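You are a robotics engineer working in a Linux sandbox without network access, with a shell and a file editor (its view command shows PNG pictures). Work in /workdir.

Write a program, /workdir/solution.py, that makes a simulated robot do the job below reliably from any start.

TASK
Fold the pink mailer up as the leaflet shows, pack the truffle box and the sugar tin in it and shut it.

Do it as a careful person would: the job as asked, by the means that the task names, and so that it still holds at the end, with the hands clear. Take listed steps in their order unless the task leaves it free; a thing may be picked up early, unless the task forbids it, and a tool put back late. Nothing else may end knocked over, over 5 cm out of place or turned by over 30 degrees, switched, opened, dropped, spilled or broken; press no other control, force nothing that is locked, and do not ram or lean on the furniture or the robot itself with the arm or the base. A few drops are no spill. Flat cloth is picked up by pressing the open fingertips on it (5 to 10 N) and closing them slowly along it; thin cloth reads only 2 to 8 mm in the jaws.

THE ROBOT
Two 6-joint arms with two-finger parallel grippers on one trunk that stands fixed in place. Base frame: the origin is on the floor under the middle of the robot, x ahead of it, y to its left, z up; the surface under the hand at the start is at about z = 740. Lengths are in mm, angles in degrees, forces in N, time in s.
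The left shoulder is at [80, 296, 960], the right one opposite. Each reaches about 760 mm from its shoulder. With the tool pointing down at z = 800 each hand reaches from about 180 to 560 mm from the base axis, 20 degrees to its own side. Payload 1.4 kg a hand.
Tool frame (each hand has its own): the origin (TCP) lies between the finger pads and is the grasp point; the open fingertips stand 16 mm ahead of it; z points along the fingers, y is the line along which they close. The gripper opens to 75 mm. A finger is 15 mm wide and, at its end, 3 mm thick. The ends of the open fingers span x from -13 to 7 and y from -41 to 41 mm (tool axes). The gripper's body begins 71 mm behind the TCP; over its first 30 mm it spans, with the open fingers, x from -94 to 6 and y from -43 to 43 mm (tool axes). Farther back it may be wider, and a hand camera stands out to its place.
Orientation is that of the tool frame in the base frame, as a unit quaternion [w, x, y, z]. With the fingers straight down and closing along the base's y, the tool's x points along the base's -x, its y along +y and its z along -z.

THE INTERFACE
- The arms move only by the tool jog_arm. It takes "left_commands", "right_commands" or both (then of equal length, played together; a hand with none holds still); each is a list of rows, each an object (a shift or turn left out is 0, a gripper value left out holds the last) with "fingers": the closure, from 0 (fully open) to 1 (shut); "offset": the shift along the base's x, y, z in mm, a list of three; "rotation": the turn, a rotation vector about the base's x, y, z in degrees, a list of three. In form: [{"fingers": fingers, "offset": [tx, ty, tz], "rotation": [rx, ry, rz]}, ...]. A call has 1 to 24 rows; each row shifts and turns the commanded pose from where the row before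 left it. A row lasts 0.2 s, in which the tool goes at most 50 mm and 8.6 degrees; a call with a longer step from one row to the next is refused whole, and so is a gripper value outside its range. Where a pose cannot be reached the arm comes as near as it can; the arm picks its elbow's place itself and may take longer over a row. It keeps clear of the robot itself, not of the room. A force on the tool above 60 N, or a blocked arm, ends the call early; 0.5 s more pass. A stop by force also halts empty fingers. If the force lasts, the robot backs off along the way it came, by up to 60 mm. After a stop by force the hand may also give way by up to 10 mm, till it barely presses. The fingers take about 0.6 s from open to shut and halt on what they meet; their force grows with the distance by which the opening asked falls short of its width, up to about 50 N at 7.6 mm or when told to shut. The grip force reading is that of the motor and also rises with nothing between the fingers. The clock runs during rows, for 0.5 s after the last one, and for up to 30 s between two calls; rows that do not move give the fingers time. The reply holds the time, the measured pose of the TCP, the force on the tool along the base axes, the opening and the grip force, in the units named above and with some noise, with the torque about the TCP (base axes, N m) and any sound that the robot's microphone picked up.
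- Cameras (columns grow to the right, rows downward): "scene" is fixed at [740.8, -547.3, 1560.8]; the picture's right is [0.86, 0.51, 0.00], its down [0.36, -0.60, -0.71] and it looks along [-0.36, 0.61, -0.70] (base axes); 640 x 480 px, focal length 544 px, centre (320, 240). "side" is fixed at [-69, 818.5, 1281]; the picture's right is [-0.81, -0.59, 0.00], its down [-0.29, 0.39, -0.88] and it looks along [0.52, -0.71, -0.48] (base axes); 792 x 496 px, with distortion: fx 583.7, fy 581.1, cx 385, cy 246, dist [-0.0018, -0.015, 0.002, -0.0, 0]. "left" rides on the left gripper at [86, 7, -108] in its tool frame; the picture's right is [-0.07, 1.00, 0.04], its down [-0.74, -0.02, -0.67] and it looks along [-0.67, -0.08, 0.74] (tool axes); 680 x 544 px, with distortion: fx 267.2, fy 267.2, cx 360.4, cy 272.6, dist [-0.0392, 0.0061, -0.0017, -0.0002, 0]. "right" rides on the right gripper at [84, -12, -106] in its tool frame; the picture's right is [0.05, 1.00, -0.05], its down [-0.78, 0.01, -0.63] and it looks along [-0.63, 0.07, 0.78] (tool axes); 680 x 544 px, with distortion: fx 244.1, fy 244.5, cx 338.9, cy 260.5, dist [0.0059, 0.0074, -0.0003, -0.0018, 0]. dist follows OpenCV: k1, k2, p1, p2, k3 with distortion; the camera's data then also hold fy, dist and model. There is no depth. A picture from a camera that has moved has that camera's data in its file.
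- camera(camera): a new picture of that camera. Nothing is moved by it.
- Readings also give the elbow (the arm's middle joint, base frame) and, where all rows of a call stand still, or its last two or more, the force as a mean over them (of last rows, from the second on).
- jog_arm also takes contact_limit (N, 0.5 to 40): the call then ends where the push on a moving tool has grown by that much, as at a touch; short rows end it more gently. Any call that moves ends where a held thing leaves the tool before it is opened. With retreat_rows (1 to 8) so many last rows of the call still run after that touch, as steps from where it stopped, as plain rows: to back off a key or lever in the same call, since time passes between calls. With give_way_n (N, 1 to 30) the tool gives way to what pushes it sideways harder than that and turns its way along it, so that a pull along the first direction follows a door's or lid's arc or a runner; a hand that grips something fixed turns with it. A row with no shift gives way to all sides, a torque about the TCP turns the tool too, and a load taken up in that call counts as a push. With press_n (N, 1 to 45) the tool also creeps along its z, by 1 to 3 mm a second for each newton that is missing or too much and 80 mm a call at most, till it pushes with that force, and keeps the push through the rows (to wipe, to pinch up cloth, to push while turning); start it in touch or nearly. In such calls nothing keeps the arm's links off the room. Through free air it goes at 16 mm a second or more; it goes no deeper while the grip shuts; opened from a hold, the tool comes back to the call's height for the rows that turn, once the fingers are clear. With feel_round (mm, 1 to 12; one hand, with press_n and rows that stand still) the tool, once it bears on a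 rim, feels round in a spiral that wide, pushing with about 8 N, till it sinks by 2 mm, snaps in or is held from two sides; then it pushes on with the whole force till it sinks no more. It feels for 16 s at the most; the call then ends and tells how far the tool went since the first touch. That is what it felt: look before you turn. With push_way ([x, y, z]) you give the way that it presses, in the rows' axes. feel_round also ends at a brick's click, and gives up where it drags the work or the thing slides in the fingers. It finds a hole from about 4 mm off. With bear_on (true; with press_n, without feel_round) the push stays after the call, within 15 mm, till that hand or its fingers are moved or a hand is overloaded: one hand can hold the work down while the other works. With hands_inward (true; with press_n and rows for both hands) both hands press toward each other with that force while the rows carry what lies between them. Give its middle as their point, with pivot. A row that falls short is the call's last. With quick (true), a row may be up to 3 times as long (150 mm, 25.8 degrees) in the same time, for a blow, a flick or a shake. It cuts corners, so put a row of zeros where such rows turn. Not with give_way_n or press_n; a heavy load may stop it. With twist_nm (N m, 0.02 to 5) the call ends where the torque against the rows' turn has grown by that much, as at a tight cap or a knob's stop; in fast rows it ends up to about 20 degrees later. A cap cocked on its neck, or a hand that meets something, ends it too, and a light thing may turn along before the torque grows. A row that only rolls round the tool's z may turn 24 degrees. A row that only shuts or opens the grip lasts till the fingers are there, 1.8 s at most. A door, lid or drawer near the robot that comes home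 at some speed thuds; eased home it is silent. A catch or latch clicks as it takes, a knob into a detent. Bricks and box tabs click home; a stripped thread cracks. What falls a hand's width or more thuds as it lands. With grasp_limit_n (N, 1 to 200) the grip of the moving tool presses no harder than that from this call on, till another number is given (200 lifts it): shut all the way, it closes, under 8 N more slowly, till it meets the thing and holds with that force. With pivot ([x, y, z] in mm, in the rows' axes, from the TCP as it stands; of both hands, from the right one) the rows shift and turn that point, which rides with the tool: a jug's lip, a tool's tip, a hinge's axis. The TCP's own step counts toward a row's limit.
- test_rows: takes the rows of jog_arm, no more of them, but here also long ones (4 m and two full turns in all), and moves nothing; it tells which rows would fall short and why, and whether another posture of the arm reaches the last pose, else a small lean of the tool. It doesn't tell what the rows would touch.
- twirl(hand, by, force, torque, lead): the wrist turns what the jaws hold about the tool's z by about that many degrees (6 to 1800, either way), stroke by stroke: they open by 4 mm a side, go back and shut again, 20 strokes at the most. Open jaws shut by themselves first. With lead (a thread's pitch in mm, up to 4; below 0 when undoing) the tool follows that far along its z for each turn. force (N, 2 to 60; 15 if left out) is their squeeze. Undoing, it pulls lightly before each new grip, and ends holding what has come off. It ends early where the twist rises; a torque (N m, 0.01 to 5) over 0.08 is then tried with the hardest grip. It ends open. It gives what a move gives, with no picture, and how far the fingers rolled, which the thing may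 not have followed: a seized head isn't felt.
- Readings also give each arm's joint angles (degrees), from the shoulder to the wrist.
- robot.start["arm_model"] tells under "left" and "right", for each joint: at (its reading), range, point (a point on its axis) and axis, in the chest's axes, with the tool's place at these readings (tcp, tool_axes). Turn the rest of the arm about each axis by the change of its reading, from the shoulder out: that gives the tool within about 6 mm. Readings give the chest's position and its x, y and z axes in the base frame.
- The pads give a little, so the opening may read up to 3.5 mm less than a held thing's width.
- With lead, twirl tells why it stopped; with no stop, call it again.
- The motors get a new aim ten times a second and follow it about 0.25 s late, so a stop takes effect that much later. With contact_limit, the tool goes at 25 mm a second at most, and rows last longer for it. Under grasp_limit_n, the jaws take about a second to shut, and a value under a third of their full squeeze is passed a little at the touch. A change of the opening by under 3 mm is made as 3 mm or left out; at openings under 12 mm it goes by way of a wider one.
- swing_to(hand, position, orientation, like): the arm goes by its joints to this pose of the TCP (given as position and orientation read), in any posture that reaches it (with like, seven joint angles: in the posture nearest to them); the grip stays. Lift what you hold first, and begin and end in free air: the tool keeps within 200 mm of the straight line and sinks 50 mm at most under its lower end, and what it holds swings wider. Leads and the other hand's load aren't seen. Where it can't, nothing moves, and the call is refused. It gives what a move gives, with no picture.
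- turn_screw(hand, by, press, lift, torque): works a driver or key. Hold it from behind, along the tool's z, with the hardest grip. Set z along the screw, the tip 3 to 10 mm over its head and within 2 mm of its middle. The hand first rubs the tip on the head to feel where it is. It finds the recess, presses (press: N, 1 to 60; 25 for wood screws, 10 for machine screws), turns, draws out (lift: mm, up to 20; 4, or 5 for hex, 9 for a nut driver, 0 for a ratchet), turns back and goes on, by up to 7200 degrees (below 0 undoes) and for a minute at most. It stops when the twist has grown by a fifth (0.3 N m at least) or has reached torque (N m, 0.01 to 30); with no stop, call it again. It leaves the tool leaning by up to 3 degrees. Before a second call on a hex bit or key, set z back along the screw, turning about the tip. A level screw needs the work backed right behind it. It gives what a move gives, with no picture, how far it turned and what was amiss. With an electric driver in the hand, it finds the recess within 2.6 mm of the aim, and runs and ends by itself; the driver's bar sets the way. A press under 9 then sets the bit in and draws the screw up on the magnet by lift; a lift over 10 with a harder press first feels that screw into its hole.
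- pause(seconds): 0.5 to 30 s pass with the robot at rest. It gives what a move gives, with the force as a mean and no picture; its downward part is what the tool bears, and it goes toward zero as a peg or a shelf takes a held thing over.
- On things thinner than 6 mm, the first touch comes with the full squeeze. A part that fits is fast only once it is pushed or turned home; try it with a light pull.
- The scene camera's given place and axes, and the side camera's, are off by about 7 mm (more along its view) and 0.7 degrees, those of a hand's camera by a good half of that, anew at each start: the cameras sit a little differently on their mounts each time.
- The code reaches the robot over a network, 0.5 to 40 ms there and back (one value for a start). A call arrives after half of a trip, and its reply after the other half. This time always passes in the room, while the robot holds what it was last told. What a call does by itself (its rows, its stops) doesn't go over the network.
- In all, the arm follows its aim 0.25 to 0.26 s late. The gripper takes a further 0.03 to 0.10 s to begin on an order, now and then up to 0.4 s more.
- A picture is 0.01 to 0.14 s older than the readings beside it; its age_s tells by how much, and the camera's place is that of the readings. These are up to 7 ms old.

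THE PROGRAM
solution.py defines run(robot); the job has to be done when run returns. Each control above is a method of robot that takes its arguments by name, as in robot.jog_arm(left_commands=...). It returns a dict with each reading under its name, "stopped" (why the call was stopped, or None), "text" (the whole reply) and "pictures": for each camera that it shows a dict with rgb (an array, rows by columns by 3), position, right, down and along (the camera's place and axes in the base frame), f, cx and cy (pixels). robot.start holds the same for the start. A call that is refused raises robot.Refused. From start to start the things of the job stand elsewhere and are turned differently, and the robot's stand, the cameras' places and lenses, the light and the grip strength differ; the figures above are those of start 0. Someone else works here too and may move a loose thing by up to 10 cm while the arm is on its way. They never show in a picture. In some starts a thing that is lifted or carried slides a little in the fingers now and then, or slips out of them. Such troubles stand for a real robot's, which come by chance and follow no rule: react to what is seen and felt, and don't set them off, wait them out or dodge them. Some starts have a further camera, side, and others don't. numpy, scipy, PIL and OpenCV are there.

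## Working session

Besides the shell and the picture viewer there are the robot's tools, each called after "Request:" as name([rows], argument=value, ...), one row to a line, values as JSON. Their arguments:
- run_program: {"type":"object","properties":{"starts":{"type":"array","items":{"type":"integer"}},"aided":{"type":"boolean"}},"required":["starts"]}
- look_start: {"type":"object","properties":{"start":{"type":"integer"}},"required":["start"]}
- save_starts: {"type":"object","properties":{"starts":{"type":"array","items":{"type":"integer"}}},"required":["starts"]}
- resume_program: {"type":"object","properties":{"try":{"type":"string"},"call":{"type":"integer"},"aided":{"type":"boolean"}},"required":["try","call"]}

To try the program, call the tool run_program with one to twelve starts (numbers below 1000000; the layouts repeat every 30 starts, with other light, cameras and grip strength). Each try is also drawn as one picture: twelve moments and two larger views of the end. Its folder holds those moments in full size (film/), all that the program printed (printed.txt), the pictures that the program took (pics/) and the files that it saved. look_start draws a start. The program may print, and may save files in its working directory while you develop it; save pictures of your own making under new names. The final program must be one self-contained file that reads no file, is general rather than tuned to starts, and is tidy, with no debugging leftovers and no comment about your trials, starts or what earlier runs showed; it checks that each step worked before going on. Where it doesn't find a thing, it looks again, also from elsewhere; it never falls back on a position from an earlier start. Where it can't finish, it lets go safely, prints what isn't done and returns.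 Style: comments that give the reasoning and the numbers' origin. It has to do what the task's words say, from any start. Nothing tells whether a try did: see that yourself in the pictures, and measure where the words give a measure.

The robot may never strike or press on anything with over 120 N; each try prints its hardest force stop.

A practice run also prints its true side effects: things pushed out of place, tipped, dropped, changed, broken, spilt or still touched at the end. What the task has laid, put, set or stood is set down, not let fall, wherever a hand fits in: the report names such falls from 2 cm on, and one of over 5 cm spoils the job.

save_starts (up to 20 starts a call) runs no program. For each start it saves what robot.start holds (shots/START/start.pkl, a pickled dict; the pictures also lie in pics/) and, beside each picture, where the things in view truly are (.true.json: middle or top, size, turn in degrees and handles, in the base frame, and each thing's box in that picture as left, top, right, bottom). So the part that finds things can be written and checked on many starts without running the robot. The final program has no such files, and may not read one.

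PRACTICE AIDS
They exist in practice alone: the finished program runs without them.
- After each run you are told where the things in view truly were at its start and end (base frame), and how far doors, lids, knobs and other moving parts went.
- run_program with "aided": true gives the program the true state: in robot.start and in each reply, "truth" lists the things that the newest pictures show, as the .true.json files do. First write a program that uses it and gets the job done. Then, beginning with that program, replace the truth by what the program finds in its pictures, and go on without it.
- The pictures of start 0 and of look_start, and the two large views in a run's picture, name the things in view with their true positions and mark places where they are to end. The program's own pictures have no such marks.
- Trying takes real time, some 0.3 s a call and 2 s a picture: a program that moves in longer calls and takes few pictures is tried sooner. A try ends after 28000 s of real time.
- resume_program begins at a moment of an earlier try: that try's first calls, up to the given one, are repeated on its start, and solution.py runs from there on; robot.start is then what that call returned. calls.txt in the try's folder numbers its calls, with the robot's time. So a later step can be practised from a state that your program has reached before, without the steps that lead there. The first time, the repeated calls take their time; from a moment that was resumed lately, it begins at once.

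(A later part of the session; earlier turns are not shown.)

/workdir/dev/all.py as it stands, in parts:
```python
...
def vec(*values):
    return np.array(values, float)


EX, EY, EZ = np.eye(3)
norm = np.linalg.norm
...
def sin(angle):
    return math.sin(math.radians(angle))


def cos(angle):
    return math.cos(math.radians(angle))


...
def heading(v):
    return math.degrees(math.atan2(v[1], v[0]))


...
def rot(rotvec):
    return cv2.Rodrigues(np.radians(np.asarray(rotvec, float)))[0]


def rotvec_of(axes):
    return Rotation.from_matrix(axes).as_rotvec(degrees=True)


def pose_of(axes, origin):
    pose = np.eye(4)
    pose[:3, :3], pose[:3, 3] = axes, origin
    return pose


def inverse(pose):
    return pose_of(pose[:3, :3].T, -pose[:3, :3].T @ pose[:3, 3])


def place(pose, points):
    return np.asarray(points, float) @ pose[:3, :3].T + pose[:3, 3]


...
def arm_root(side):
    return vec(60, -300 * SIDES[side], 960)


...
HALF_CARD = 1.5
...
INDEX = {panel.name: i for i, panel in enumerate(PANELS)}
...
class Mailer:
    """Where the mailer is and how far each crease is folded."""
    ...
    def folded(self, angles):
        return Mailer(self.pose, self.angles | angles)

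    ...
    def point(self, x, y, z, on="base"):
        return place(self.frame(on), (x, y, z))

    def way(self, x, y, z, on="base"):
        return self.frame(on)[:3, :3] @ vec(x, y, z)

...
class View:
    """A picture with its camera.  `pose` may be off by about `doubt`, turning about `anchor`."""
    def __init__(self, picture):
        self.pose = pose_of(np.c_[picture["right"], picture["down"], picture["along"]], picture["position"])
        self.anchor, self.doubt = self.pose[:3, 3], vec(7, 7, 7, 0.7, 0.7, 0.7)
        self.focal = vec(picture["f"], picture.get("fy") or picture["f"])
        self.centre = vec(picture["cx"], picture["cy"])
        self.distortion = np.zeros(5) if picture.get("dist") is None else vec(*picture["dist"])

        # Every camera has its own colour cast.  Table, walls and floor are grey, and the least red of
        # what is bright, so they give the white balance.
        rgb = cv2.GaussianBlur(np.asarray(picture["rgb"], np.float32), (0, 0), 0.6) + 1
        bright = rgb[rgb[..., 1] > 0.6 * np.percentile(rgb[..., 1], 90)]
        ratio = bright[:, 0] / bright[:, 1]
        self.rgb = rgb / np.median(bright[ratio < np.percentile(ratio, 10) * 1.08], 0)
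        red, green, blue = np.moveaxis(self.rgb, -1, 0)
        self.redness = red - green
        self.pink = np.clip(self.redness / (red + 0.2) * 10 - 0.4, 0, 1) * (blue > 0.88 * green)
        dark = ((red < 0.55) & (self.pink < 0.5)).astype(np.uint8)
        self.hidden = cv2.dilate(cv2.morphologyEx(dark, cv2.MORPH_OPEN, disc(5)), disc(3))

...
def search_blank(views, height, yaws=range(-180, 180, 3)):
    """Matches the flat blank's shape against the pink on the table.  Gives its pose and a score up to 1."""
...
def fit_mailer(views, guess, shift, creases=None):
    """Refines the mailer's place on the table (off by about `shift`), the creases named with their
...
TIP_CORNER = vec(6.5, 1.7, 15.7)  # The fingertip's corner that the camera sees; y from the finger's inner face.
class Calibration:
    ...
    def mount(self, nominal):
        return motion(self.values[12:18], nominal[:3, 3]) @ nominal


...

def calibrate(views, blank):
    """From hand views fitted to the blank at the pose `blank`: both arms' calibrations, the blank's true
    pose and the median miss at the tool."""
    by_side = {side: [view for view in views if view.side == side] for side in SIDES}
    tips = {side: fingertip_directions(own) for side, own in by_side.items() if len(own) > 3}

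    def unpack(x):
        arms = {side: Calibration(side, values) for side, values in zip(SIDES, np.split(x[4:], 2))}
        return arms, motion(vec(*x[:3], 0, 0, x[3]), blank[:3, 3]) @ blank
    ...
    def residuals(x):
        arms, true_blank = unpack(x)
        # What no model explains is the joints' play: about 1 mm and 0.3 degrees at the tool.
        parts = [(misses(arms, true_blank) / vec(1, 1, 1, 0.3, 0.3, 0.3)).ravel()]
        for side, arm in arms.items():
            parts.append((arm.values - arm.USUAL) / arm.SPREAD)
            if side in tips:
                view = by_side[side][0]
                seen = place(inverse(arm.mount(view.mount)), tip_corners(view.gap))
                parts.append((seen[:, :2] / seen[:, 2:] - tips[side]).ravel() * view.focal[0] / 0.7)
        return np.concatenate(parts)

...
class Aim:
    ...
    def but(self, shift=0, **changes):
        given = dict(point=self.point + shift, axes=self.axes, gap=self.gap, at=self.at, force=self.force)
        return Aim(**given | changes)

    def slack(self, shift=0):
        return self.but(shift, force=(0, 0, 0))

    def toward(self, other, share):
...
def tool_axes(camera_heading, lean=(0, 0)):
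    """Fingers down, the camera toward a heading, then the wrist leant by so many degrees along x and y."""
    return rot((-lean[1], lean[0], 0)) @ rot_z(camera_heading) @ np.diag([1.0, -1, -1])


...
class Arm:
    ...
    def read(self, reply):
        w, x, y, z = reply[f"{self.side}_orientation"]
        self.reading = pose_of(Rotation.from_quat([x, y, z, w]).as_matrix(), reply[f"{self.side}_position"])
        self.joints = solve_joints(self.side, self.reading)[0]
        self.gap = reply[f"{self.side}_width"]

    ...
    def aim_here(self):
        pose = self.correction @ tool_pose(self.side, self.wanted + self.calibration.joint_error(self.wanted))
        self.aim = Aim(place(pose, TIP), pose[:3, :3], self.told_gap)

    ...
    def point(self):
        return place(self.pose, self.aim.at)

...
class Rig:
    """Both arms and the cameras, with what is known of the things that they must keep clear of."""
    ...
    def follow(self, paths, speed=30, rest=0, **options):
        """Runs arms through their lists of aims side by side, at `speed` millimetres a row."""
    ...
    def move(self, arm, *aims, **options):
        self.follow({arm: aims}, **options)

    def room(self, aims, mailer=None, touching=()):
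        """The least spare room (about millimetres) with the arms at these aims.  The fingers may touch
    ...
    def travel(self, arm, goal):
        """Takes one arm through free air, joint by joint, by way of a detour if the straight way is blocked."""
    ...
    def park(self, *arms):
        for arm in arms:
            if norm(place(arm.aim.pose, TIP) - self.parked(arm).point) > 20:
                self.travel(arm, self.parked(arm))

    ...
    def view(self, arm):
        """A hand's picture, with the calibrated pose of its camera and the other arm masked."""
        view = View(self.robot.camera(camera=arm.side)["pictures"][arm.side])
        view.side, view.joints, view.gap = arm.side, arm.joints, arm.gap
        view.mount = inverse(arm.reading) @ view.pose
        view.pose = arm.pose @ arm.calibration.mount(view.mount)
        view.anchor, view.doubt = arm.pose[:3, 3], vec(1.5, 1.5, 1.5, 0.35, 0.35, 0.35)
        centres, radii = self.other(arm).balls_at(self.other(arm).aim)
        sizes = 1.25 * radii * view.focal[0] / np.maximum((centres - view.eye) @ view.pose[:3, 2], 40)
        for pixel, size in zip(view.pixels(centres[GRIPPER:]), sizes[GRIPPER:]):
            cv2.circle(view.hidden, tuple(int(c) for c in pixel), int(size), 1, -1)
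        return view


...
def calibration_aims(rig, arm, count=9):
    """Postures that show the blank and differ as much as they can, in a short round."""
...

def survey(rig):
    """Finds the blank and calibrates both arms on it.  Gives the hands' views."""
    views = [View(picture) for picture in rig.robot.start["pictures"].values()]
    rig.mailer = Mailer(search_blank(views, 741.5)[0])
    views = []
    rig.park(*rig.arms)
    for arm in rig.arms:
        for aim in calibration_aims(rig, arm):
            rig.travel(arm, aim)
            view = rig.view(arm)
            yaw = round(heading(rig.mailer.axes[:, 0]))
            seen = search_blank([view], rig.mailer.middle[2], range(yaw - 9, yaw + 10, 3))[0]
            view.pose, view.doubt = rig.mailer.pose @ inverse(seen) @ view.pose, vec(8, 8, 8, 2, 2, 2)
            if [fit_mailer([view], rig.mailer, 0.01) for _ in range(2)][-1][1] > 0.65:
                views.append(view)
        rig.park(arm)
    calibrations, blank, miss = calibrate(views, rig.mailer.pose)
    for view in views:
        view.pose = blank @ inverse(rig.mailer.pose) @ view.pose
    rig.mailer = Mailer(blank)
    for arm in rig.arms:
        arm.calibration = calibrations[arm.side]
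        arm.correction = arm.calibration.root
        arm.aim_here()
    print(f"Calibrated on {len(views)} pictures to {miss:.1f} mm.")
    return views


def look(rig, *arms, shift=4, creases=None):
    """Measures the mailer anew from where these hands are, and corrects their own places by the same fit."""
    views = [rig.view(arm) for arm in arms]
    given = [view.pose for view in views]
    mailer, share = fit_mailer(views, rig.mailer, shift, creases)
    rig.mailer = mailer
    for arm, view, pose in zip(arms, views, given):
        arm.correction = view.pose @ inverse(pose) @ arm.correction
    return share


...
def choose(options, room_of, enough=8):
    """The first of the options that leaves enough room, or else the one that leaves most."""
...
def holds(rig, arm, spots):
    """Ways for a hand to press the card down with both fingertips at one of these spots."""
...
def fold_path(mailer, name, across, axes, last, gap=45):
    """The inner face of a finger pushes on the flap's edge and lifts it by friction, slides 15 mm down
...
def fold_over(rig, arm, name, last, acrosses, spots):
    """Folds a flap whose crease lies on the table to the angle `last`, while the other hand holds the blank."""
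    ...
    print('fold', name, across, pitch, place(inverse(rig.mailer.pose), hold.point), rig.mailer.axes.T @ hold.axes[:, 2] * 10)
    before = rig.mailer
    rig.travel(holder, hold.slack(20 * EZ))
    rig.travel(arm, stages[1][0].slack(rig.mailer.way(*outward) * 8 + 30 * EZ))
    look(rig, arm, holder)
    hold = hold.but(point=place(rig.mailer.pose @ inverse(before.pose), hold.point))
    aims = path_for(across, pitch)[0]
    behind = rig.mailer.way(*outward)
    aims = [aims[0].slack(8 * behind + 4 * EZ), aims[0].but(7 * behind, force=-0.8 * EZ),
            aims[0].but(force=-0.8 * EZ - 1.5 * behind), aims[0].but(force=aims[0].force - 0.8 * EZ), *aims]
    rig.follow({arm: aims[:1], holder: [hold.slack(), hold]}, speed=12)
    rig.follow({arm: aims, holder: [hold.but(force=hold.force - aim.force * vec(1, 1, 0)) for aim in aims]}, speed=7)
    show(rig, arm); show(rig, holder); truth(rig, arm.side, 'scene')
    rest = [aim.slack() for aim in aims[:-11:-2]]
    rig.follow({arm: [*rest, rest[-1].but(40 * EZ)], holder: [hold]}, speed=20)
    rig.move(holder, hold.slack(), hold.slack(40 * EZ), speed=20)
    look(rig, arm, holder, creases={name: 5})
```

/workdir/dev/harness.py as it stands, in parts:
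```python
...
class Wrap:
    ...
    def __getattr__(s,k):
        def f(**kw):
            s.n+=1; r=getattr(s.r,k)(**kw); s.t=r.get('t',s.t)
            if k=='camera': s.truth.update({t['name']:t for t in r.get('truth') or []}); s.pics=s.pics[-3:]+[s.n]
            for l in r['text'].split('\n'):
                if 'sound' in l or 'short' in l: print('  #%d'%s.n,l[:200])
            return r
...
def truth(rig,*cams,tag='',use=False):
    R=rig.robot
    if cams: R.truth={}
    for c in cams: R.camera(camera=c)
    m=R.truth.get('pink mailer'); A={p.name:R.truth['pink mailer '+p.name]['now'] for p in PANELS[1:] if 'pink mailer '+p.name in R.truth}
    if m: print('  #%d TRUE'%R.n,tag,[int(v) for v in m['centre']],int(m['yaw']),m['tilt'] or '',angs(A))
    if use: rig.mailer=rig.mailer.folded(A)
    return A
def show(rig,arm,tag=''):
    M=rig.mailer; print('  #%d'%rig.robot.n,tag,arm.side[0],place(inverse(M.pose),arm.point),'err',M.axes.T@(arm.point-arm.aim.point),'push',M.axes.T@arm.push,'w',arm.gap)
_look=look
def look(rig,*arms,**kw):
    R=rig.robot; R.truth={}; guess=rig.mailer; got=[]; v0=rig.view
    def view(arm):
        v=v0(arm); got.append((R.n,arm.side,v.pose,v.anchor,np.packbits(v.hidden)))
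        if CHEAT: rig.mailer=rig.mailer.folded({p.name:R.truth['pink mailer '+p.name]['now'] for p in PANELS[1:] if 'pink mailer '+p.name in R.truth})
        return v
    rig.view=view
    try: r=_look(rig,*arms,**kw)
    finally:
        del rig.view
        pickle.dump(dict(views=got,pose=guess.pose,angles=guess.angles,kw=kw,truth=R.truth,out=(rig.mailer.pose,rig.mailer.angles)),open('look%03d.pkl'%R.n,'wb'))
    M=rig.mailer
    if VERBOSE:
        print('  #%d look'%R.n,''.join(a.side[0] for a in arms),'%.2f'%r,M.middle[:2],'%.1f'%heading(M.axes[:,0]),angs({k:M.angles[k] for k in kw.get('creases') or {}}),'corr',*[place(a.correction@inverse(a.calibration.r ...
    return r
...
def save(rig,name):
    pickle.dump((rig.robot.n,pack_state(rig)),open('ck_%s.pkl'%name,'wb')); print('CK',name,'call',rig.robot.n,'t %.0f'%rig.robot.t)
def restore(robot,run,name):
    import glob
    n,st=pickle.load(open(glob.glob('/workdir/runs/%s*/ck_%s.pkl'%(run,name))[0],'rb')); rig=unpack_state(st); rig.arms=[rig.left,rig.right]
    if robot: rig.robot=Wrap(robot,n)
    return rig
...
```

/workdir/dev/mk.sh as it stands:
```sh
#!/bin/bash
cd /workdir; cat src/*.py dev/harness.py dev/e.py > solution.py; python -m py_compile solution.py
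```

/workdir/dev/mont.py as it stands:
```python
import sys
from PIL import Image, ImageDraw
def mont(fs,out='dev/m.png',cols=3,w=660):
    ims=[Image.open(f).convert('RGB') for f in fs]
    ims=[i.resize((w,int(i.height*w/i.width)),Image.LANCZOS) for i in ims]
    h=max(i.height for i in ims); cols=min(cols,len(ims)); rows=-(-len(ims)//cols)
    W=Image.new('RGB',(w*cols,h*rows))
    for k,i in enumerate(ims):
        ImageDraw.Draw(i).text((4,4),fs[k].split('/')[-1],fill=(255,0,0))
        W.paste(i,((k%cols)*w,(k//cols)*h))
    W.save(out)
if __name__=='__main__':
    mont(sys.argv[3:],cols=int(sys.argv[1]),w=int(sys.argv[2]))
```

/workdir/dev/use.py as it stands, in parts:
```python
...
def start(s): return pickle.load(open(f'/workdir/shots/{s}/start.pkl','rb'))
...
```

View /workdir/dev/m.png

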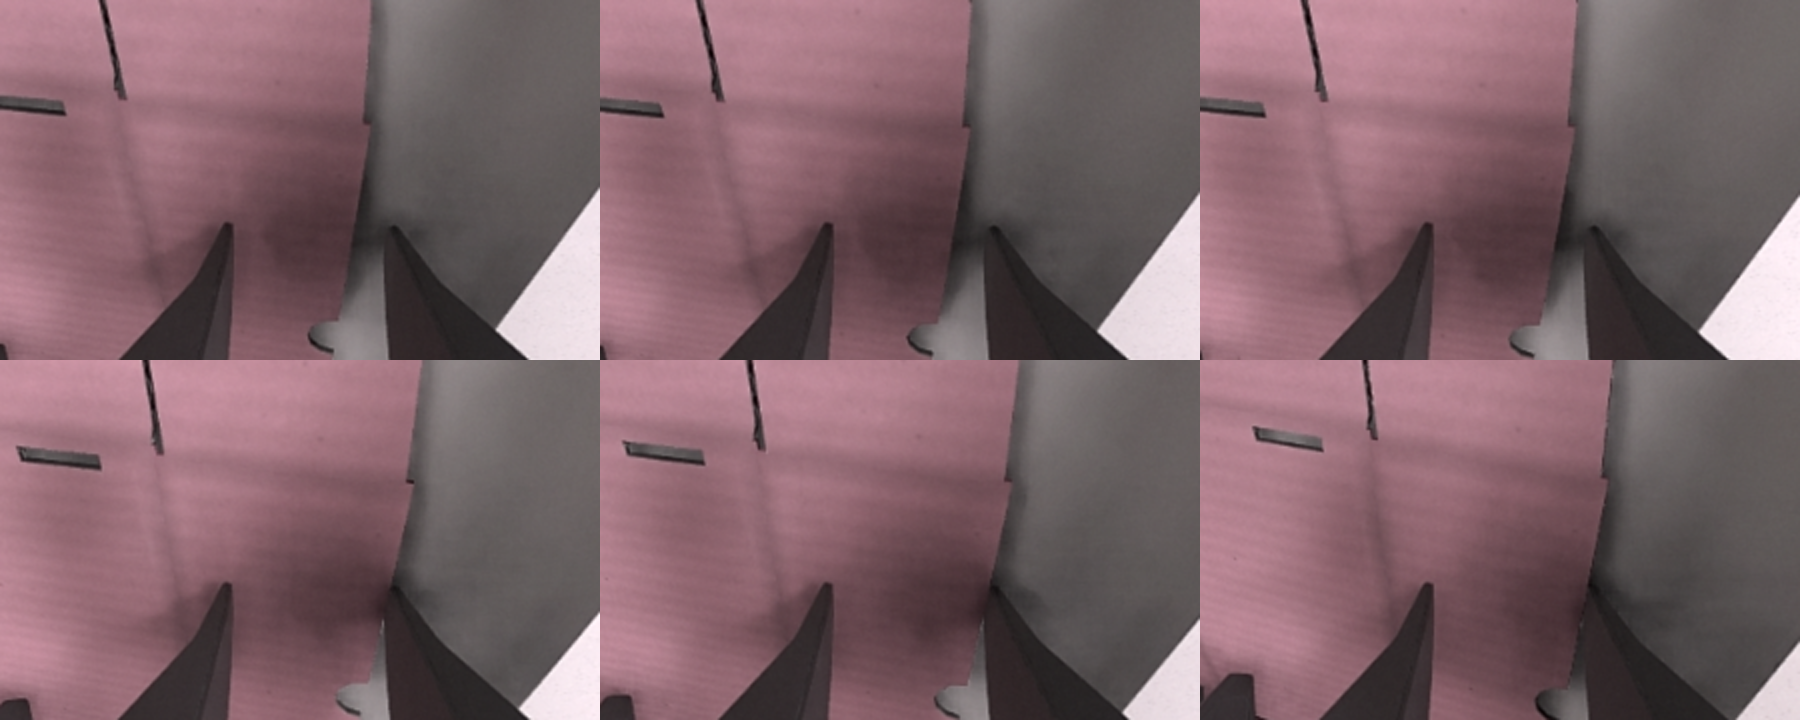

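```bash
cd /workdir; cat > dev/ed.py <<'E'
def sub(f,*pairs):
    import glob
    f=glob.glob('/workdir/src/%s*'%f)[0] if '/' not in f else f; s=open(f).read()
    for a,b in zip(pairs[::2],pairs[1::2]):
        if isinstance(a,tuple):
            i=s.index(a[0]); j=s.index(a[1],i) if a[1] else len(s); s=s[:i]+b+s[j:]
        else:
            assert s.count(a)==1,(s.count(a),a); s=s.replace(a,b)
    open(f,'w').write(s)
E
cd dev; python - <<'E'
from ed import *
sub('c_','''        self.pose = pose_of(np.c_[picture["right"], picture["down"], picture["along"]], picture["position"])''',
'''        axes = rot(rotvec_of(np.c_[picture["right"], picture["down"], picture["along"]]))
        self.pose = pose_of(axes, picture["position"])''')
sub('e_','''        view = View(self.robot.camera(camera=arm.side)["pictures"][arm.side])
''','''        view = View(self.robot.camera(camera=arm.side)["pictures"][arm.side])
        arm.correction = arm.calibration.root
''')
sub('g_',"view.pose @ inverse(pose) @ arm.correction","view.pose @ inverse(pose) @ arm.calibration.root",
("def survey(","def look("),'''def adopt_calibration(rig, views, touches=()):
    calibrations, blank, miss = calibrate(views, touches, rig.mailer.pose)
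    for view in (*views, *touches):
        view.pose = blank @ inverse(rig.mailer.pose) @ view.pose
    rig.mailer = Mailer(blank)
    for arm in rig.arms:
        arm.calibration = calibrations[arm.side]
        arm.correction = arm.calibration.root
        arm.aim_here()
    return miss


def touch_blank(rig, arm):
    """A view with the fingertips resting on the blank, which tells how far they are from the camera."""
    spots = sorted(itertools.product((-50, 0, 50), (-30, 30)),
                   key=lambda spot: norm(rig.mailer.point(*spot, 0) - arm_root(arm.side)))
    hold = choose(holds(rig, arm, spots), lambda aim: [rig.room({arm: aim.slack()}, touching=INDEX)]).but(gap=0)
    rig.travel(arm, hold.slack(40 * EZ))
    rig.move(arm, hold.slack(), hold.but(force=-3 * EZ), speed=10)
    view = rig.view(arm)
    view.doubt = view.doubt * 2
    share = fit_mailer([view], rig.mailer, 0.01)[1]
    rig.move(arm, hold.slack(), hold.slack(60 * EZ))
    rig.park(arm)
    return [view] if share > 0.65 else []


def survey(rig):
    """Finds the blank and calibrates both arms on it.  Gives the hands' views."""
    views = [View(picture) for picture in rig.robot.start["pictures"].values()]
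    rig.mailer = Mailer(search_blank(views, 741.5)[0])
    views = []
    rig.park(*rig.arms)
    for arm in rig.arms:
        for aim in calibration_aims(rig, arm):
            rig.travel(arm, aim)
            view = rig.view(arm)
            yaw = round(heading(rig.mailer.axes[:, 0]))
            seen = search_blank([view], rig.mailer.middle[2], range(yaw - 9, yaw + 10, 3))[0]
            view.pose, view.doubt = rig.mailer.pose @ inverse(seen) @ view.pose, vec(8, 8, 8, 2, 2, 2)
            if [fit_mailer([view], rig.mailer, 0.01) for _ in range(2)][-1][1] > 0.65:
                views.append(view)
        rig.park(arm)
    adopt_calibration(rig, views)
    print([a.calibration.values[12:15] for a in rig.arms])
    miss = adopt_calibration(rig, views, [view for arm in rig.arms for view in touch_blank(rig, arm)])
    print([a.calibration.values[12:15] for a in rig.arms])
    print(f"Calibrated on {len(views)} pictures to {miss:.1f} mm.")
    return views


''')
sub('d_',"def calibrate(views, blank):","def calibrate(views, touches, blank):",
'''* view.focal[0] / 0.7)
''','''* view.focal[0])
        for view in touches:
            tool = inverse(blank) @ view.pose @ inverse(arms[view.side].mount(view.mount))
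            parts.append((place(tool, TIP_CORNER * vec(1, 0, 1))[2:] - HALF_CARD) / 0.25)
''')
sub('i_',("    aims = [aims[0].slack(8","    show(rig, arm); show"),'''
    def run(*aims, **options):
        against = [hold.but(force=hold.force - aim.force * vec(1, 1, 0)) for aim in aims]
        rig.follow({arm: aims, holder: against}, **options)

    # The fingertip sticks to the table, so it may only just touch it on its way to the edge.
    outside = aims[0].slack(6 * behind)
    rig.follow({arm: [outside.but(6 * EZ), outside.but(-EZ)], holder: [hold.slack(), hold]}, speed=12)
    show(rig, arm)
    floor = max(0, (arm.point - outside.point)[2]) - 0.7
    run(outside.but(floor * EZ), aims[0].slack(floor * EZ), aims[0].but(floor * EZ), speed=4, rest=1)
    show(rig, arm)
    found = behind * np.clip((arm.point - aims[0].point) @ behind, -5, 1) + floor * EZ
    run(aims[0].toward(aims[1], 0.4).but(found), *(aim.but(found) for aim in aims[1:]), speed=7)
''')
E
cd ..; python - <<'E'
s=open('dev/harness.py').read()
s=s.replace("s.pics=s.pics[-3:]+[s.n]","s.pic=r['pictures'][kw['camera']]")
s=s.replace("got.append((R.n,arm.side,v.pose,v.anchor,np.packbits(v.hidden)))","got.append(({**R.pic,'rgb':cv2.imencode('.png',np.asarray(R.pic['rgb'],np.uint8))[1]},arm.side,v.pose,v.anchor,np.packbits(v.hidden)))")
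s=s.replace("    for c in cams: R.camera(camera=c)\n","    for c in cams: R.camera(camera=c); cv2.imwrite('p%03d_%s.jpg'%(R.n,c),np.asarray(R.pic['rgb'],np.uint8)[...,::-1])\n")
open('dev/harness.py','w').write(s)
E
cat > dev/e.py <<'E'
CHEAT=True; VERBOSE=False
def run(robot):
    rig=Rig(Wrap(robot)); V=survey(rig); save(rig,'cal')
    fold_over(rig,rig.right,'front wall',165,(30,45,60),[(-20,50),(-40,50),(-60,50)]); truth(rig); save(rig,'fw')
    fold_over(rig,rig.right,'right back ear',162,(85,),[(-50,85),(-70,85)]); save(rig,'rbe')
    fold_over(rig,rig.left,'left back ear',162,(85,),[(50,85),(40,60),(60,30)]); truth(rig); save(rig,'lbe')
E
dev/mk.sh; df -h /workdir | tail -1
```

```text
/dev/vda        252G  2.2G   80G   3% /
```

Request:
run_program(starts=[21,1], aided=true)

```text
start 21: the program ran to its end; ended at 179 s after 95 calls; force stops 0; side effects: none; picture: runs/024_start21/film.png
truly, at the start (base frame, mm): pink mailer middle [382.0, 38.0, 747.0], turned -86.0 degrees; truffle box middle [544.0, 301.0, 755.0], turned 23.0 degrees; pink mailer inside top [386.0, 38.0, 748.0], turned -86.0 degrees; sugar tin middle [346.0, -356.0, 754.0], turned 160.0 degrees; pink mailer right front ear middle [300.0, -85.0, 747.0], turned to -0.0 degrees (shut 90.0, open 0.0); pink mailer right wall top middle [394.0, -126.0, 746.0], turned to 0.0 degrees (shut 90.0, open 0.0); pink mailer right outer wall middle [392.0, -89.0, 747.0], turned to -0.0 degrees (shut 90.0, open 0.0); pink mailer right inner wall middle [397.0, -162.0, 746.0], turned to 0.0 degrees (shut 90.0, open 0.0); copper post middle [259.0, 445.0, 776.0], turned 49.0 degrees; copper post middle [250.0, 502.0, 776.0], turned -23.0 degrees; copper post middle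 [292.0, 380.0, 776.0], turned -50.0 degrees; pink mailer front wall middle [290.0, 30.0, 747.0], turned to 0.0 degrees (shut 90.0, open 0.0); copper post middle [254.0, 605.0, 776.0], turned -49.0 degrees; pink mailer right back ear middle [482.0, -71.0, 747.0], turned to -0.0 degrees (shut 90.0, open 0.0); pink mailer back wall middle [474.0, 45.0, 747.0], turned to 0.0 degrees (shut 90.0, open 0.0); napkin holder middle [477.0, 493.0, 760.0], turned -79.0 degrees
truly, at the end (base frame, mm): pink mailer middle [382.0, 37.0, 747.0], turned -85.0 degrees; truffle box middle [544.0, 301.0, 755.0], turned 23.0 degrees; pink mailer inside top [386.0, 38.0, 748.0], turned -85.0 degrees; sugar tin middle [346.0, -356.0, 754.0], turned 160.0 degrees; pink mailer right back ear middle [480.0, -46.0, 773.0], turned to 86.7 degrees (shut 90.0, open 0.0); pink mailer left back ear middle [466.0, 136.0, 773.0], turned to 87.0 degrees (shut 90.0, open 0.0); pink mailer back wall middle [474.0, 45.0, 746.0], turned to -0.0 degrees (shut 90.0, open 0.0); pink mailer right outer wall middle [392.0, -89.0, 747.0], turned to 0.0 degrees (shut 90.0, open 0.0); pink mailer lid middle [565.0, 52.0, 747.0], turned to 0.1 degrees (shut 90.0, open 0.0); pink mailer left outer wall middle [372.0, 164.0, 747.0], turned to 0.0 degrees (shut 90.0, open 0.0); pink mailer right wall top middle [395.0, -126.0, 747.0], turned to -0.0 degrees (shut 90.0, open 0.0); pink mailer left lid wing middle [557.0, 159.0, 747.0], turned to -0.0 degrees (shut 90.0, open 0.0); pink mailer right lid wing middle [574.0, -55.0, 747.0], turned to -0.0 degrees (shut 90.0, open 0.0); pink mailer front wall middle [290.0, 30.0, 747.0], turned to 0.0 degrees (shut 90.0, open 0.0); pink mailer left wall top middle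 [369.0, 201.0, 747.0], turned to -0.0 degrees (shut 90.0, open 0.0); pink mailer right front ear middle [300.0, -86.0, 747.0], turned to 0.0 degrees (shut 90.0, open 0.0)
truly, parts that move: pink mailer right front ear turns from 90 (shut) to 0 (open) degrees: -0 at the start, -0 to -0 on the way, 0 at the end; pink mailer right wall top turns from 90 (shut) to 0 (open) degrees: 0 at the start, 0 to 0 on the way, -0 at the end; pink mailer right outer wall turns from 90 (shut) to 0 (open) degrees: -0 at the start, -0 to -0 on the way, 0 at the end; pink mailer right inner wall turns from 90 (shut) to 0 (open) degrees: 0 at the start, 0 to 0 on the way, 0 at the end; pink mailer front wall turns from 90 (shut) to 0 (open) degrees: 0 at the start, 0 to 0 on the way, 0 at the end; pink mailer right back ear turns from 90 (shut) to 0 (open) degrees: -0 at the start, -0 to 168.1 on the way, 86.7 at the end; pink mailer back wall turns from 90 (shut) to 0 (open) degrees: 0 at the start, 0 to 0 on the way, -0 at the end; pink mailer left inner wall turns from 90 (shut) to 0 (open) degrees: -0 at the start, -0 to -0 on the way, -0 at the end
[array([-0.4,  1.6,  0.7]), array([-3.3, -0. ,  1.8])]
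[array([ 0.1,  1.4, -1.9]), array([-2.9, -0.2,  0.2])]
Calibrated on 18 pictures to 1.6 mm.
CK cal call 53 t 106
fold front wall 60 0 [-60.   50.    1.5] [ 6.3 -2.1 -7.4]
  #58  r [  60.5 -131.1   -0.9] err [0.5 0.4 1.6] push [-0.   0.1 -0.8] w 44.6
  #59  r [  60.4 -124.6   -0.3] err [0.4 0.9 1.2] push [ 0.1  5.4 -0.1] w 45.1
  #61  r [53.5 -4.7 45.8] err [-6.5  4.1 31.1] push [  0.2   3.8 -16.9] w 43.9
  #61  l [-57.4  50.9   1.5] err [2.6 0.9 0. ] push [  0.3  -1.6 -18.5] w 49.0
  #63 TRUE  [382, 37, 747] -85  
  #67 TRUE  [382, 37, 747] -85  
CK fw call 67 t 134
fold right back ear 85 12 [-50.   85.    1.5] [ 6.6  0.9 -7.4]
  #72  r [151.2  83.   -1.2] err [-0.8 -2.   1.3] push [0.1 0.  0.1] w 44.8
  #73  r [144.5  83.   -1. ] err [-1.5 -2.   1. ] push [-5.3  0.4 -0.6] w 45.1
  #75  r [45.5 84.2 11.9] err [-4.4 -0.8 -1.8] push [-0.2 -0.1 -1.5] w 44.6
  #75  l [-49.6  87.2   1.3] err [ 0.4  2.2 -0.2] push [  0.6  -0.2 -15.5] w 49.7
  #77 TRUE  [382, 37, 747] -85  rbe=168
CK rbe call 81 t 155
fold left back ear 85 0 [40.  60.   1.5] [-3.7  5.6 -7.4]
  #86  l [-151.6   84.    -1.2] err [ 0.4 -1.   1.3] push [ 0.   0.1 -0.4] w 44.8
  #87  l [-146.2   82.1   -1.1] err [-0.2 -2.9  0.8] push [ 5.8  0.4 -0.3] w 45.2
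  #89  l [-47.2  84.8  10.9] err [ 4.5 -0.2 -2.8] push [-0.3 -0.1 -0.9] w 44.8
  #89  r [38.8 61.8  5.3] err [-1.2  1.8  3.8] push [ -1.3   0.5 -17.3] w 49.6
  #91 TRUE  [382, 37, 746] -85  lbe=169 rbe=87
  #95 TRUE  [382, 37, 747] -85  lbe=87 rbe=87
CK lbe call 95 t 179

start 1: the program ran to its end; ended at 175 s after 94 calls; force stops 0; side effects: none; picture: runs/024_start1/film.png
truly, at the start (base frame, mm): pink mailer middle [374.0, 33.0, 742.0], turned -112.0 degrees; truffle box middle [504.0, 359.0, 752.0], turned 179.0 degrees; pink mailer inside top [378.0, 31.0, 744.0], turned -112.0 degrees; sugar tin middle [428.0, -298.0, 750.0], turned -97.0 degrees; pink mailer right outer wall middle [327.0, -85.0, 742.0], turned to -0.0 degrees (shut 90.0, open 0.0); pink mailer right wall top middle [313.0, -119.0, 742.0], turned to 0.0 degrees (shut 90.0, open 0.0); pink mailer right inner wall middle [299.0, -153.0, 742.0], turned to 0.0 degrees (shut 90.0, open 0.0); pink mailer right front ear middle [246.0, -41.0, 742.0], turned to -0.0 degrees (shut 90.0, open 0.0); pink mailer right back ear middle [415.0, -109.0, 742.0], turned to 0.0 degrees (shut 90.0, open 0.0); pink mailer left front ear middle [334.0, 175.0, 742.0], turned to -0.0 degrees (shut 90.0, open 0.0); pink mailer front wall middle [289.0, 67.0, 742.0], turned to 0.0 degrees (shut 90.0, open 0.0); pink mailer back wall middle [460.0, -2.0, 742.0], turned to -0.0 degrees (shut 90.0, open 0.0); pink mailer left outer wall middle [422.0, 150.0, 742.0], turned to -0.0 degrees (shut 90.0, open 0.0); pink mailer left wall top middle [436.0, 184.0, 742.0], turned to -0.0 degrees (shut 90.0, open 0.0); pink mailer right lid wing middle [505.0, -136.0, 742.0], turned to 0.0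 degrees (shut 90.0, open 0.0); pink mailer left inner wall middle [450.0, 218.0, 742.0], turned to -0.0 degrees (shut 90.0, open 0.0)
truly, at the end (base frame, mm): pink mailer middle [375.0, 32.0, 742.0], turned -112.0 degrees; truffle box middle [504.0, 359.0, 752.0], turned 179.0 degrees; pink mailer inside top [378.0, 31.0, 744.0], turned -112.0 degrees; sugar tin middle [428.0, -298.0, 750.0], turned -97.0 degrees; pink mailer left back ear middle [493.0, 82.0, 769.0], turned to 88.8 degrees (shut 90.0, open 0.0); pink mailer right back ear middle [424.0, -88.0, 768.0], turned to 83.2 degrees (shut 90.0, open 0.0); pink mailer right outer wall middle [327.0, -85.0, 742.0], turned to 0.0 degrees (shut 90.0, open 0.0); pink mailer back wall middle [461.0, -2.0, 742.0], turned to -0.0 degrees (shut 90.0, open 0.0); pink mailer right wall top middle [313.0, -119.0, 742.0], turned to -0.0 degrees (shut 90.0, open 0.0); pink mailer left outer wall middle [422.0, 150.0, 742.0], turned to 0.0 degrees (shut 90.0, open 0.0); pink mailer left lid wing middle [585.0, 63.0, 742.0], turned to 0.0 degrees (shut 90.0, open 0.0); pink mailer right front ear middle [247.0, -41.0, 742.0], turned to -0.0 degrees (shut 90.0, open 0.0); pink mailer front wall middle [289.0, 67.0, 742.0], turned to 0.3 degrees (shut 90.0, open 0.0); pink mailer lid middle [545.0, -36.0, 742.0], turned to 0.0 degrees (shut 90.0, open 0.0); pink mailer right inner wall middle [300.0, -153.0, 742.0], turned to -0.0 degrees (shut 90.0, open 0.0); pink mailer left wall top middle [436.0, 184.0, 742.0], turned to -0.0 degrees (shut 90.0, open 0.0)
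truly, parts that move: pink mailer right outer wall turns from 90 (shut) to 0 (open) degrees: -0 at the start, -0 to -0 on the way, 0 at the end; pink mailer right wall top turns from 90 (shut) to 0 (open) degrees: 0 at the start, 0 to 0 on the way, -0 at the end; pink mailer right inner wall turns from 90 (shut) to 0 (open) degrees: 0 at the start, 0 to 0 on the way, -0 at the end; pink mailer right front ear turns from 90 (shut) to 0 (open) degrees: -0 at the start, -0 to -0 on the way, -0 at the end; pink mailer right back ear turns from 90 (shut) to 0 (open) degrees: 0 at the start, 0 to 166.8 on the way, 83.2 at the end; pink mailer left front ear turns from 90 (shut) to 0 (open) degrees: -0 at the start, -0 to -0 on the way, -0 at the end; pink mailer front wall turns from 90 (shut) to 0 (open) degrees: 0 at the start, 0 to 0.3 on the way, 0.3 at the end; pink mailer back wall turns from 90 (shut) to 0 (open) degrees: -0 at the start, -0 to -0 on the way, -0 at the end
[array([ 3.4, -1.6,  0.9]), array([-2.5, -0.8,  1.4])]
[array([ 3.4, -1.6,  0.8]), array([-2.2, -0.9,  0.3])]
Calibrated on 18 pictures to 1.2 mm.
CK cal call 52 t 101
fold front wall 45 24 [-60.   50.    1.5] [ 6.6  0.8 -7.4]
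  #57  r [  44.7 -132.6    0.1] err [-0.3 -1.1  2.6] push [-0.6  0.3 -1.8] w 44.5
  #58  r [  45.5 -124.1    1.3] err [0.5 1.4 1.8] push [-0.7  5.5 -1.4] w 45.0
  #60  r [62.2 -6.3  3.4] err [ 17.2   2.  -12.3] push [-0.2 -0.  -1.1] w 44.7
  #60  l [-57.9  52.1   6. ] err [2.1 2.1 4.5] push [  0.1  -1.3 -17.7] w 49.7
  #62 TRUE  [375, 32, 742] -112  
  #66 TRUE  [375, 32, 742] -112  
CK fw call 66 t 130
fold right back ear 85 0 [-50.   85.    1.5] [ 5.7  3.4 -7.4]
  #71  r [151.6  83.9  -0.6] err [-0.4 -1.1  1.9] push [-0.2  0.1 -0.9] w 44.7
  #72  r [146.3  84.   -0.9] err [ 0.3 -1.   0.4] push [-5.4 -0.   0.4] w 45.0
  #74  r [46.2 85.7 13. ] err [-5.6  0.7 -1.3] push [ 0.4 -0.1 -0.9] w 44.5
  #74  l [-47.8  86.6   6. ] err [2.2 1.6 4.5] push [  0.6   0.2 -17. ] w 49.7
  #76 TRUE  [375, 32, 742] -112  rbe=167
CK rbe call 80 t 153
fold left back ear 85 12 [60.  30.   1.5] [-4.4  2.4 -8.7]
  #85  l [-150.8   84.7   -1.1] err [ 1.2 -0.3  1.4] push [-0.2  0.1 -0.5] w 44.7
  #86  l [-144.    85.3   -1.1] err [2.  0.3 0.7] push [ 5.2 -0.3  0.3] w 45.0
  #88  l [-43.4  83.1   8.6] err [ 6.1 -1.9 -5.2] push [-0.4 -0.2 -0.6] w 44.5
  #88  r [56.8 29.6  4.3] err [-3.2 -0.4  2.8] push [ -1.2   0.6 -17.4] w 49.4
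  #90 TRUE  [375, 32, 742] -112  lbe=172 rbe=83
  #94 TRUE  [375, 32, 742] -112  lbe=89 rbe=83
CK lbe call 94 t 175
```

```bash
cd /workdir; cat > dev/e.py <<'E'
CHEAT=True; VERBOSE=False
def run(robot):
    rig=restore(robot,'024_start21','cal'); arm,holder=rig.right,rig.left; name='front wall'; M=rig.mailer
    hold=[h for h in holds(rig,holder,[(-40,50)])][16]; behind=M.way(0,-1,0)
    rig.travel(holder,hold.slack(20*EZ)); rig.move(holder,hold.slack(),hold)
    def run(*aims, **o): rig.follow({arm: aims, holder: [hold.but(force=hold.force*1.3 - aim.force * vec(1, 1, 0)) for aim in aims]}, **o)
    for tilt,pitch in ((10,0),(20,0),(5,0),(10,25)):
        axes=M.axes@tool_axes(0,(pitch,-tilt)); a0=fold_path(rig.mailer,name,40,axes,160,60)[0][0]
        rig.travel(arm,a0.slack(8*behind+30*EZ)); look(rig,arm)
        for F,sp in ((3,1),(5.5,1),(5.5,6),(9,1)):
            a0=fold_path(rig.mailer.folded({name:0}),name,40,axes,160,60)[0][0]; o=a0.slack(4*behind)
            run(o.but(6*EZ),o.but(-EZ),speed=12); fl=(arm.point-o.point)[2]-1.5
            run(a0.but(fl*EZ,force=-behind*F),speed=4,rest=2); e=M.axes.T@(arm.point-a0.point); p=M.axes.T@arm.push
            run(*[a0.but(fl*EZ+M.way(0,e[1]+67-67*cos(a),67*sin(a)),force=M.way(0,F*cos(a),-F*sin(a)+a/8)) for a in np.arange(sp,12.1,sp)],speed=10)
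            rig.robot.camera(camera='right'); t=rig.robot.truth['pink mailer front wall']['now']
            print(tilt,pitch,F,sp,'fl %.1f'%fl,e[1:],p[1:],'->',t,place(inverse(M.pose),arm.point)[1:],(M.axes.T@arm.push)[1:])
            run(arm.aim.slack(),o.but(15*EZ),speed=15)
            if t>3: run(o.but(25*EZ),o.but(25*EZ-15*behind),o.but(-15*behind,force=-3*EZ),o.but(25*EZ-15*behind),o.but(25*EZ)); look(rig,arm)
E
dev/mk.sh; python dev/mont.py 2 640 runs/024_start21/p063_scene.jpg runs/024_start21/p062_right.jpg
```

```text
(no output)
```

Request:
resume_program(try="024_start21", call=53, aided=true)

```text
start 21: the program ran to its end; ended at 237 s after 108 calls; force stops 0; side effects: gift is still touched; gift back is still touched; picture: runs/025_start21/film.png
truly, at the start (base frame, mm): pink mailer middle [382.0, 38.0, 747.0], turned -86.0 degrees; truffle box middle [544.0, 301.0, 755.0], turned 23.0 degrees; pink mailer inside top [386.0, 38.0, 748.0], turned -86.0 degrees; sugar tin middle [346.0, -356.0, 754.0], turned 160.0 degrees; pink mailer right front ear middle [300.0, -85.0, 747.0], turned to -0.0 degrees (shut 90.0, open 0.0); pink mailer right wall top middle [394.0, -126.0, 746.0], turned to 0.0 degrees (shut 90.0, open 0.0); pink mailer right outer wall middle [392.0, -89.0, 747.0], turned to -0.0 degrees (shut 90.0, open 0.0); pink mailer right inner wall middle [397.0, -162.0, 746.0], turned to 0.0 degrees (shut 90.0, open 0.0); copper post middle [259.0, 445.0, 776.0], turned 49.0 degrees; copper post middle [250.0, 502.0, 776.0], turned -23.0 degrees; copper post middle [292.0, 380.0, 776.0], turned -50.0 degrees; pink mailer front wall middle [290.0, 30.0, 747.0], turned to 0.0 degrees (shut 90.0, open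 0.0); copper post middle [254.0, 605.0, 776.0], turned -49.0 degrees; pink mailer right back ear middle [482.0, -71.0, 747.0], turned to -0.0 degrees (shut 90.0, open 0.0); pink mailer back wall middle [474.0, 45.0, 747.0], turned to 0.0 degrees (shut 90.0, open 0.0); napkin holder middle [477.0, 493.0, 760.0], turned -79.0 degrees
truly, at the end (base frame, mm): pink mailer middle [382.0, 38.0, 746.0], turned -85.0 degrees; truffle box middle [544.0, 301.0, 755.0], turned 23.0 degrees; pink mailer inside top [386.0, 38.0, 748.0], turned -85.0 degrees; sugar tin middle [346.0, -356.0, 754.0], turned 160.0 degrees; pink mailer front wall middle [290.0, 30.0, 747.0], turned to -0.0 degrees (shut 90.0, open 0.0); pink mailer back wall middle [474.0, 45.0, 746.0], turned to -0.0 degrees (shut 90.0, open 0.0); pink mailer left back ear middle [463.0, 161.0, 747.0], turned to 0.0 degrees (shut 90.0, open 0.0); pink mailer right front ear middle [300.0, -86.0, 747.0], turned to 0.0 degrees (shut 90.0, open 0.0); pink mailer left outer wall middle [372.0, 164.0, 747.0], turned to 0.0 degrees (shut 90.0, open 0.0); pink mailer left wall top middle [369.0, 201.0, 747.0], turned to -0.0 degrees (shut 90.0, open 0.0); pink mailer right outer wall middle [392.0, -89.0, 747.0], turned to 0.0 degrees (shut 90.0, open 0.0); pink mailer lid middle [565.0, 52.0, 747.0], turned to 0.1 degrees (shut 90.0, open 0.0); pink mailer left lid wing middle [556.0, 159.0, 747.0], turned to -0.0 degrees (shut 90.0, open 0.0); pink mailer left front ear middle [282.0, 146.0, 747.0], turned to 0.0 degrees (shut 90.0, open 0.0); pink mailer left inner wall middle [366.0, 237.0, 747.0], turned to -0.0 degrees (shut 90.0, open 0.0); pink mailer right wall top middle [395.0, -126.0, 747.0], turned to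 -0.0 degrees (shut 90.0, open 0.0)
truly, parts that move: pink mailer right front ear turns from 90 (shut) to 0 (open) degrees: -0 at the start, -0 to -0 on the way, 0 at the end; pink mailer right wall top turns from 90 (shut) to 0 (open) degrees: 0 at the start, 0 to 0 on the way, -0 at the end; pink mailer right outer wall turns from 90 (shut) to 0 (open) degrees: -0 at the start, -0 to -0 on the way, 0 at the end; pink mailer right inner wall turns from 90 (shut) to 0 (open) degrees: 0 at the start, 0 to 0 on the way, 0 at the end; pink mailer front wall turns from 90 (shut) to 0 (open) degrees: 0 at the start, 0 to 9.8 on the way, -0 at the end; pink mailer right back ear turns from 90 (shut) to 0 (open) degrees: -0 at the start, -0 to -0 on the way, 0 at the end; pink mailer back wall turns from 90 (shut) to 0 (open) degrees: 0 at the start, 0 to 0 on the way, -0 at the end; pink mailer left inner wall turns from 90 (shut) to 0 (open) degrees: -0 at the start, -0 to -0 on the way, -0 at the end
10 0 3 1 fl -0.9 [0.7 0.4] [ 2.8 -0.3] -> 0.5 [-111.    17.2] [ 1.3 -1. ]
10 0 5.5 1 fl -0.9 [0.  0.6] [ 5.4 -0.8] -> 8.0 [-125.5    8.7] [5.1 1.5]
10 0 5.5 6 fl -0.9 [0.2 0.8] [ 5.5 -1.1] -> 7.9 [-125.9    9.3] [5.3 1.5]
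10 0 9 1 fl -1.2 [-0.9  0.1] [ 9.2 -0.6] -> 7.8 [-127.1    8.2] [8.5 1.6]
20 0 3 1 fl -0.2 [1.5 1.4] [ 2.8 -0.9] -> 0.7 [-110.2   18.6] [ 1.  -0.1]
20 0 5.5 1 fl -0.3 [0.4 1.2] [ 5.3 -0.5] -> 8.1 [-125.6    9.5] [5.  1.6]
20 0 5.5 6 fl -0.1 [0.4 1.3] [ 5.6 -0.6] -> 1.0 [-100.8   24.4] [ 2.2 -1.1]
20 0 9 1 fl -0.1 [-0.7  0.6] [ 9.1 -0.6] -> 8.2 [-126.7    8.5] [8. 2.]
5 0 3 1 fl -1.1 [-0.1  0.5] [ 2.9 -0.4] -> 0.1 [-117.9    9.4] [1.7 2.1]
5 0 5.5 1 fl -1.3 [-1.   0.5] [ 5.8 -1.4] -> 7.5 [-126.1    8.2] [5.5 1.4]
5 0 5.5 6 fl -1.4 [ 0.1 -0. ] [ 5.6 -0.8] -> 7.9 [-125.4    8.5] [5.4 1.6]
5 0 9 1 fl -1.4 [-0.7 -1. ] [ 9.2 -0.2] -> 9.8 [-126.7    9.6] [ 9.1 -0.1]
10 25 3 1 fl 0.1 [0.3 1.3] [ 3.3 -1.8] -> 0.6 [-102.8   22.5] [ 1.2 -2.9]
10 25 5.5 1 fl 0.1 [-0.8  1. ] [ 5.9 -2. ] -> 0.0 [-98.4  20.7] [2.  0.3]
10 25 5.5 6 fl -0.1 [-0.6  1.5] [ 5.8 -1.9] -> 0.0 [-101.7   20.2] [ 2.8 -1.5]
10 25 9 1 fl -0.1 [-1.6  0.8] [ 9.3 -1.1] -> 8.3 [-127.5    9.1] [8.7 1.3]
```

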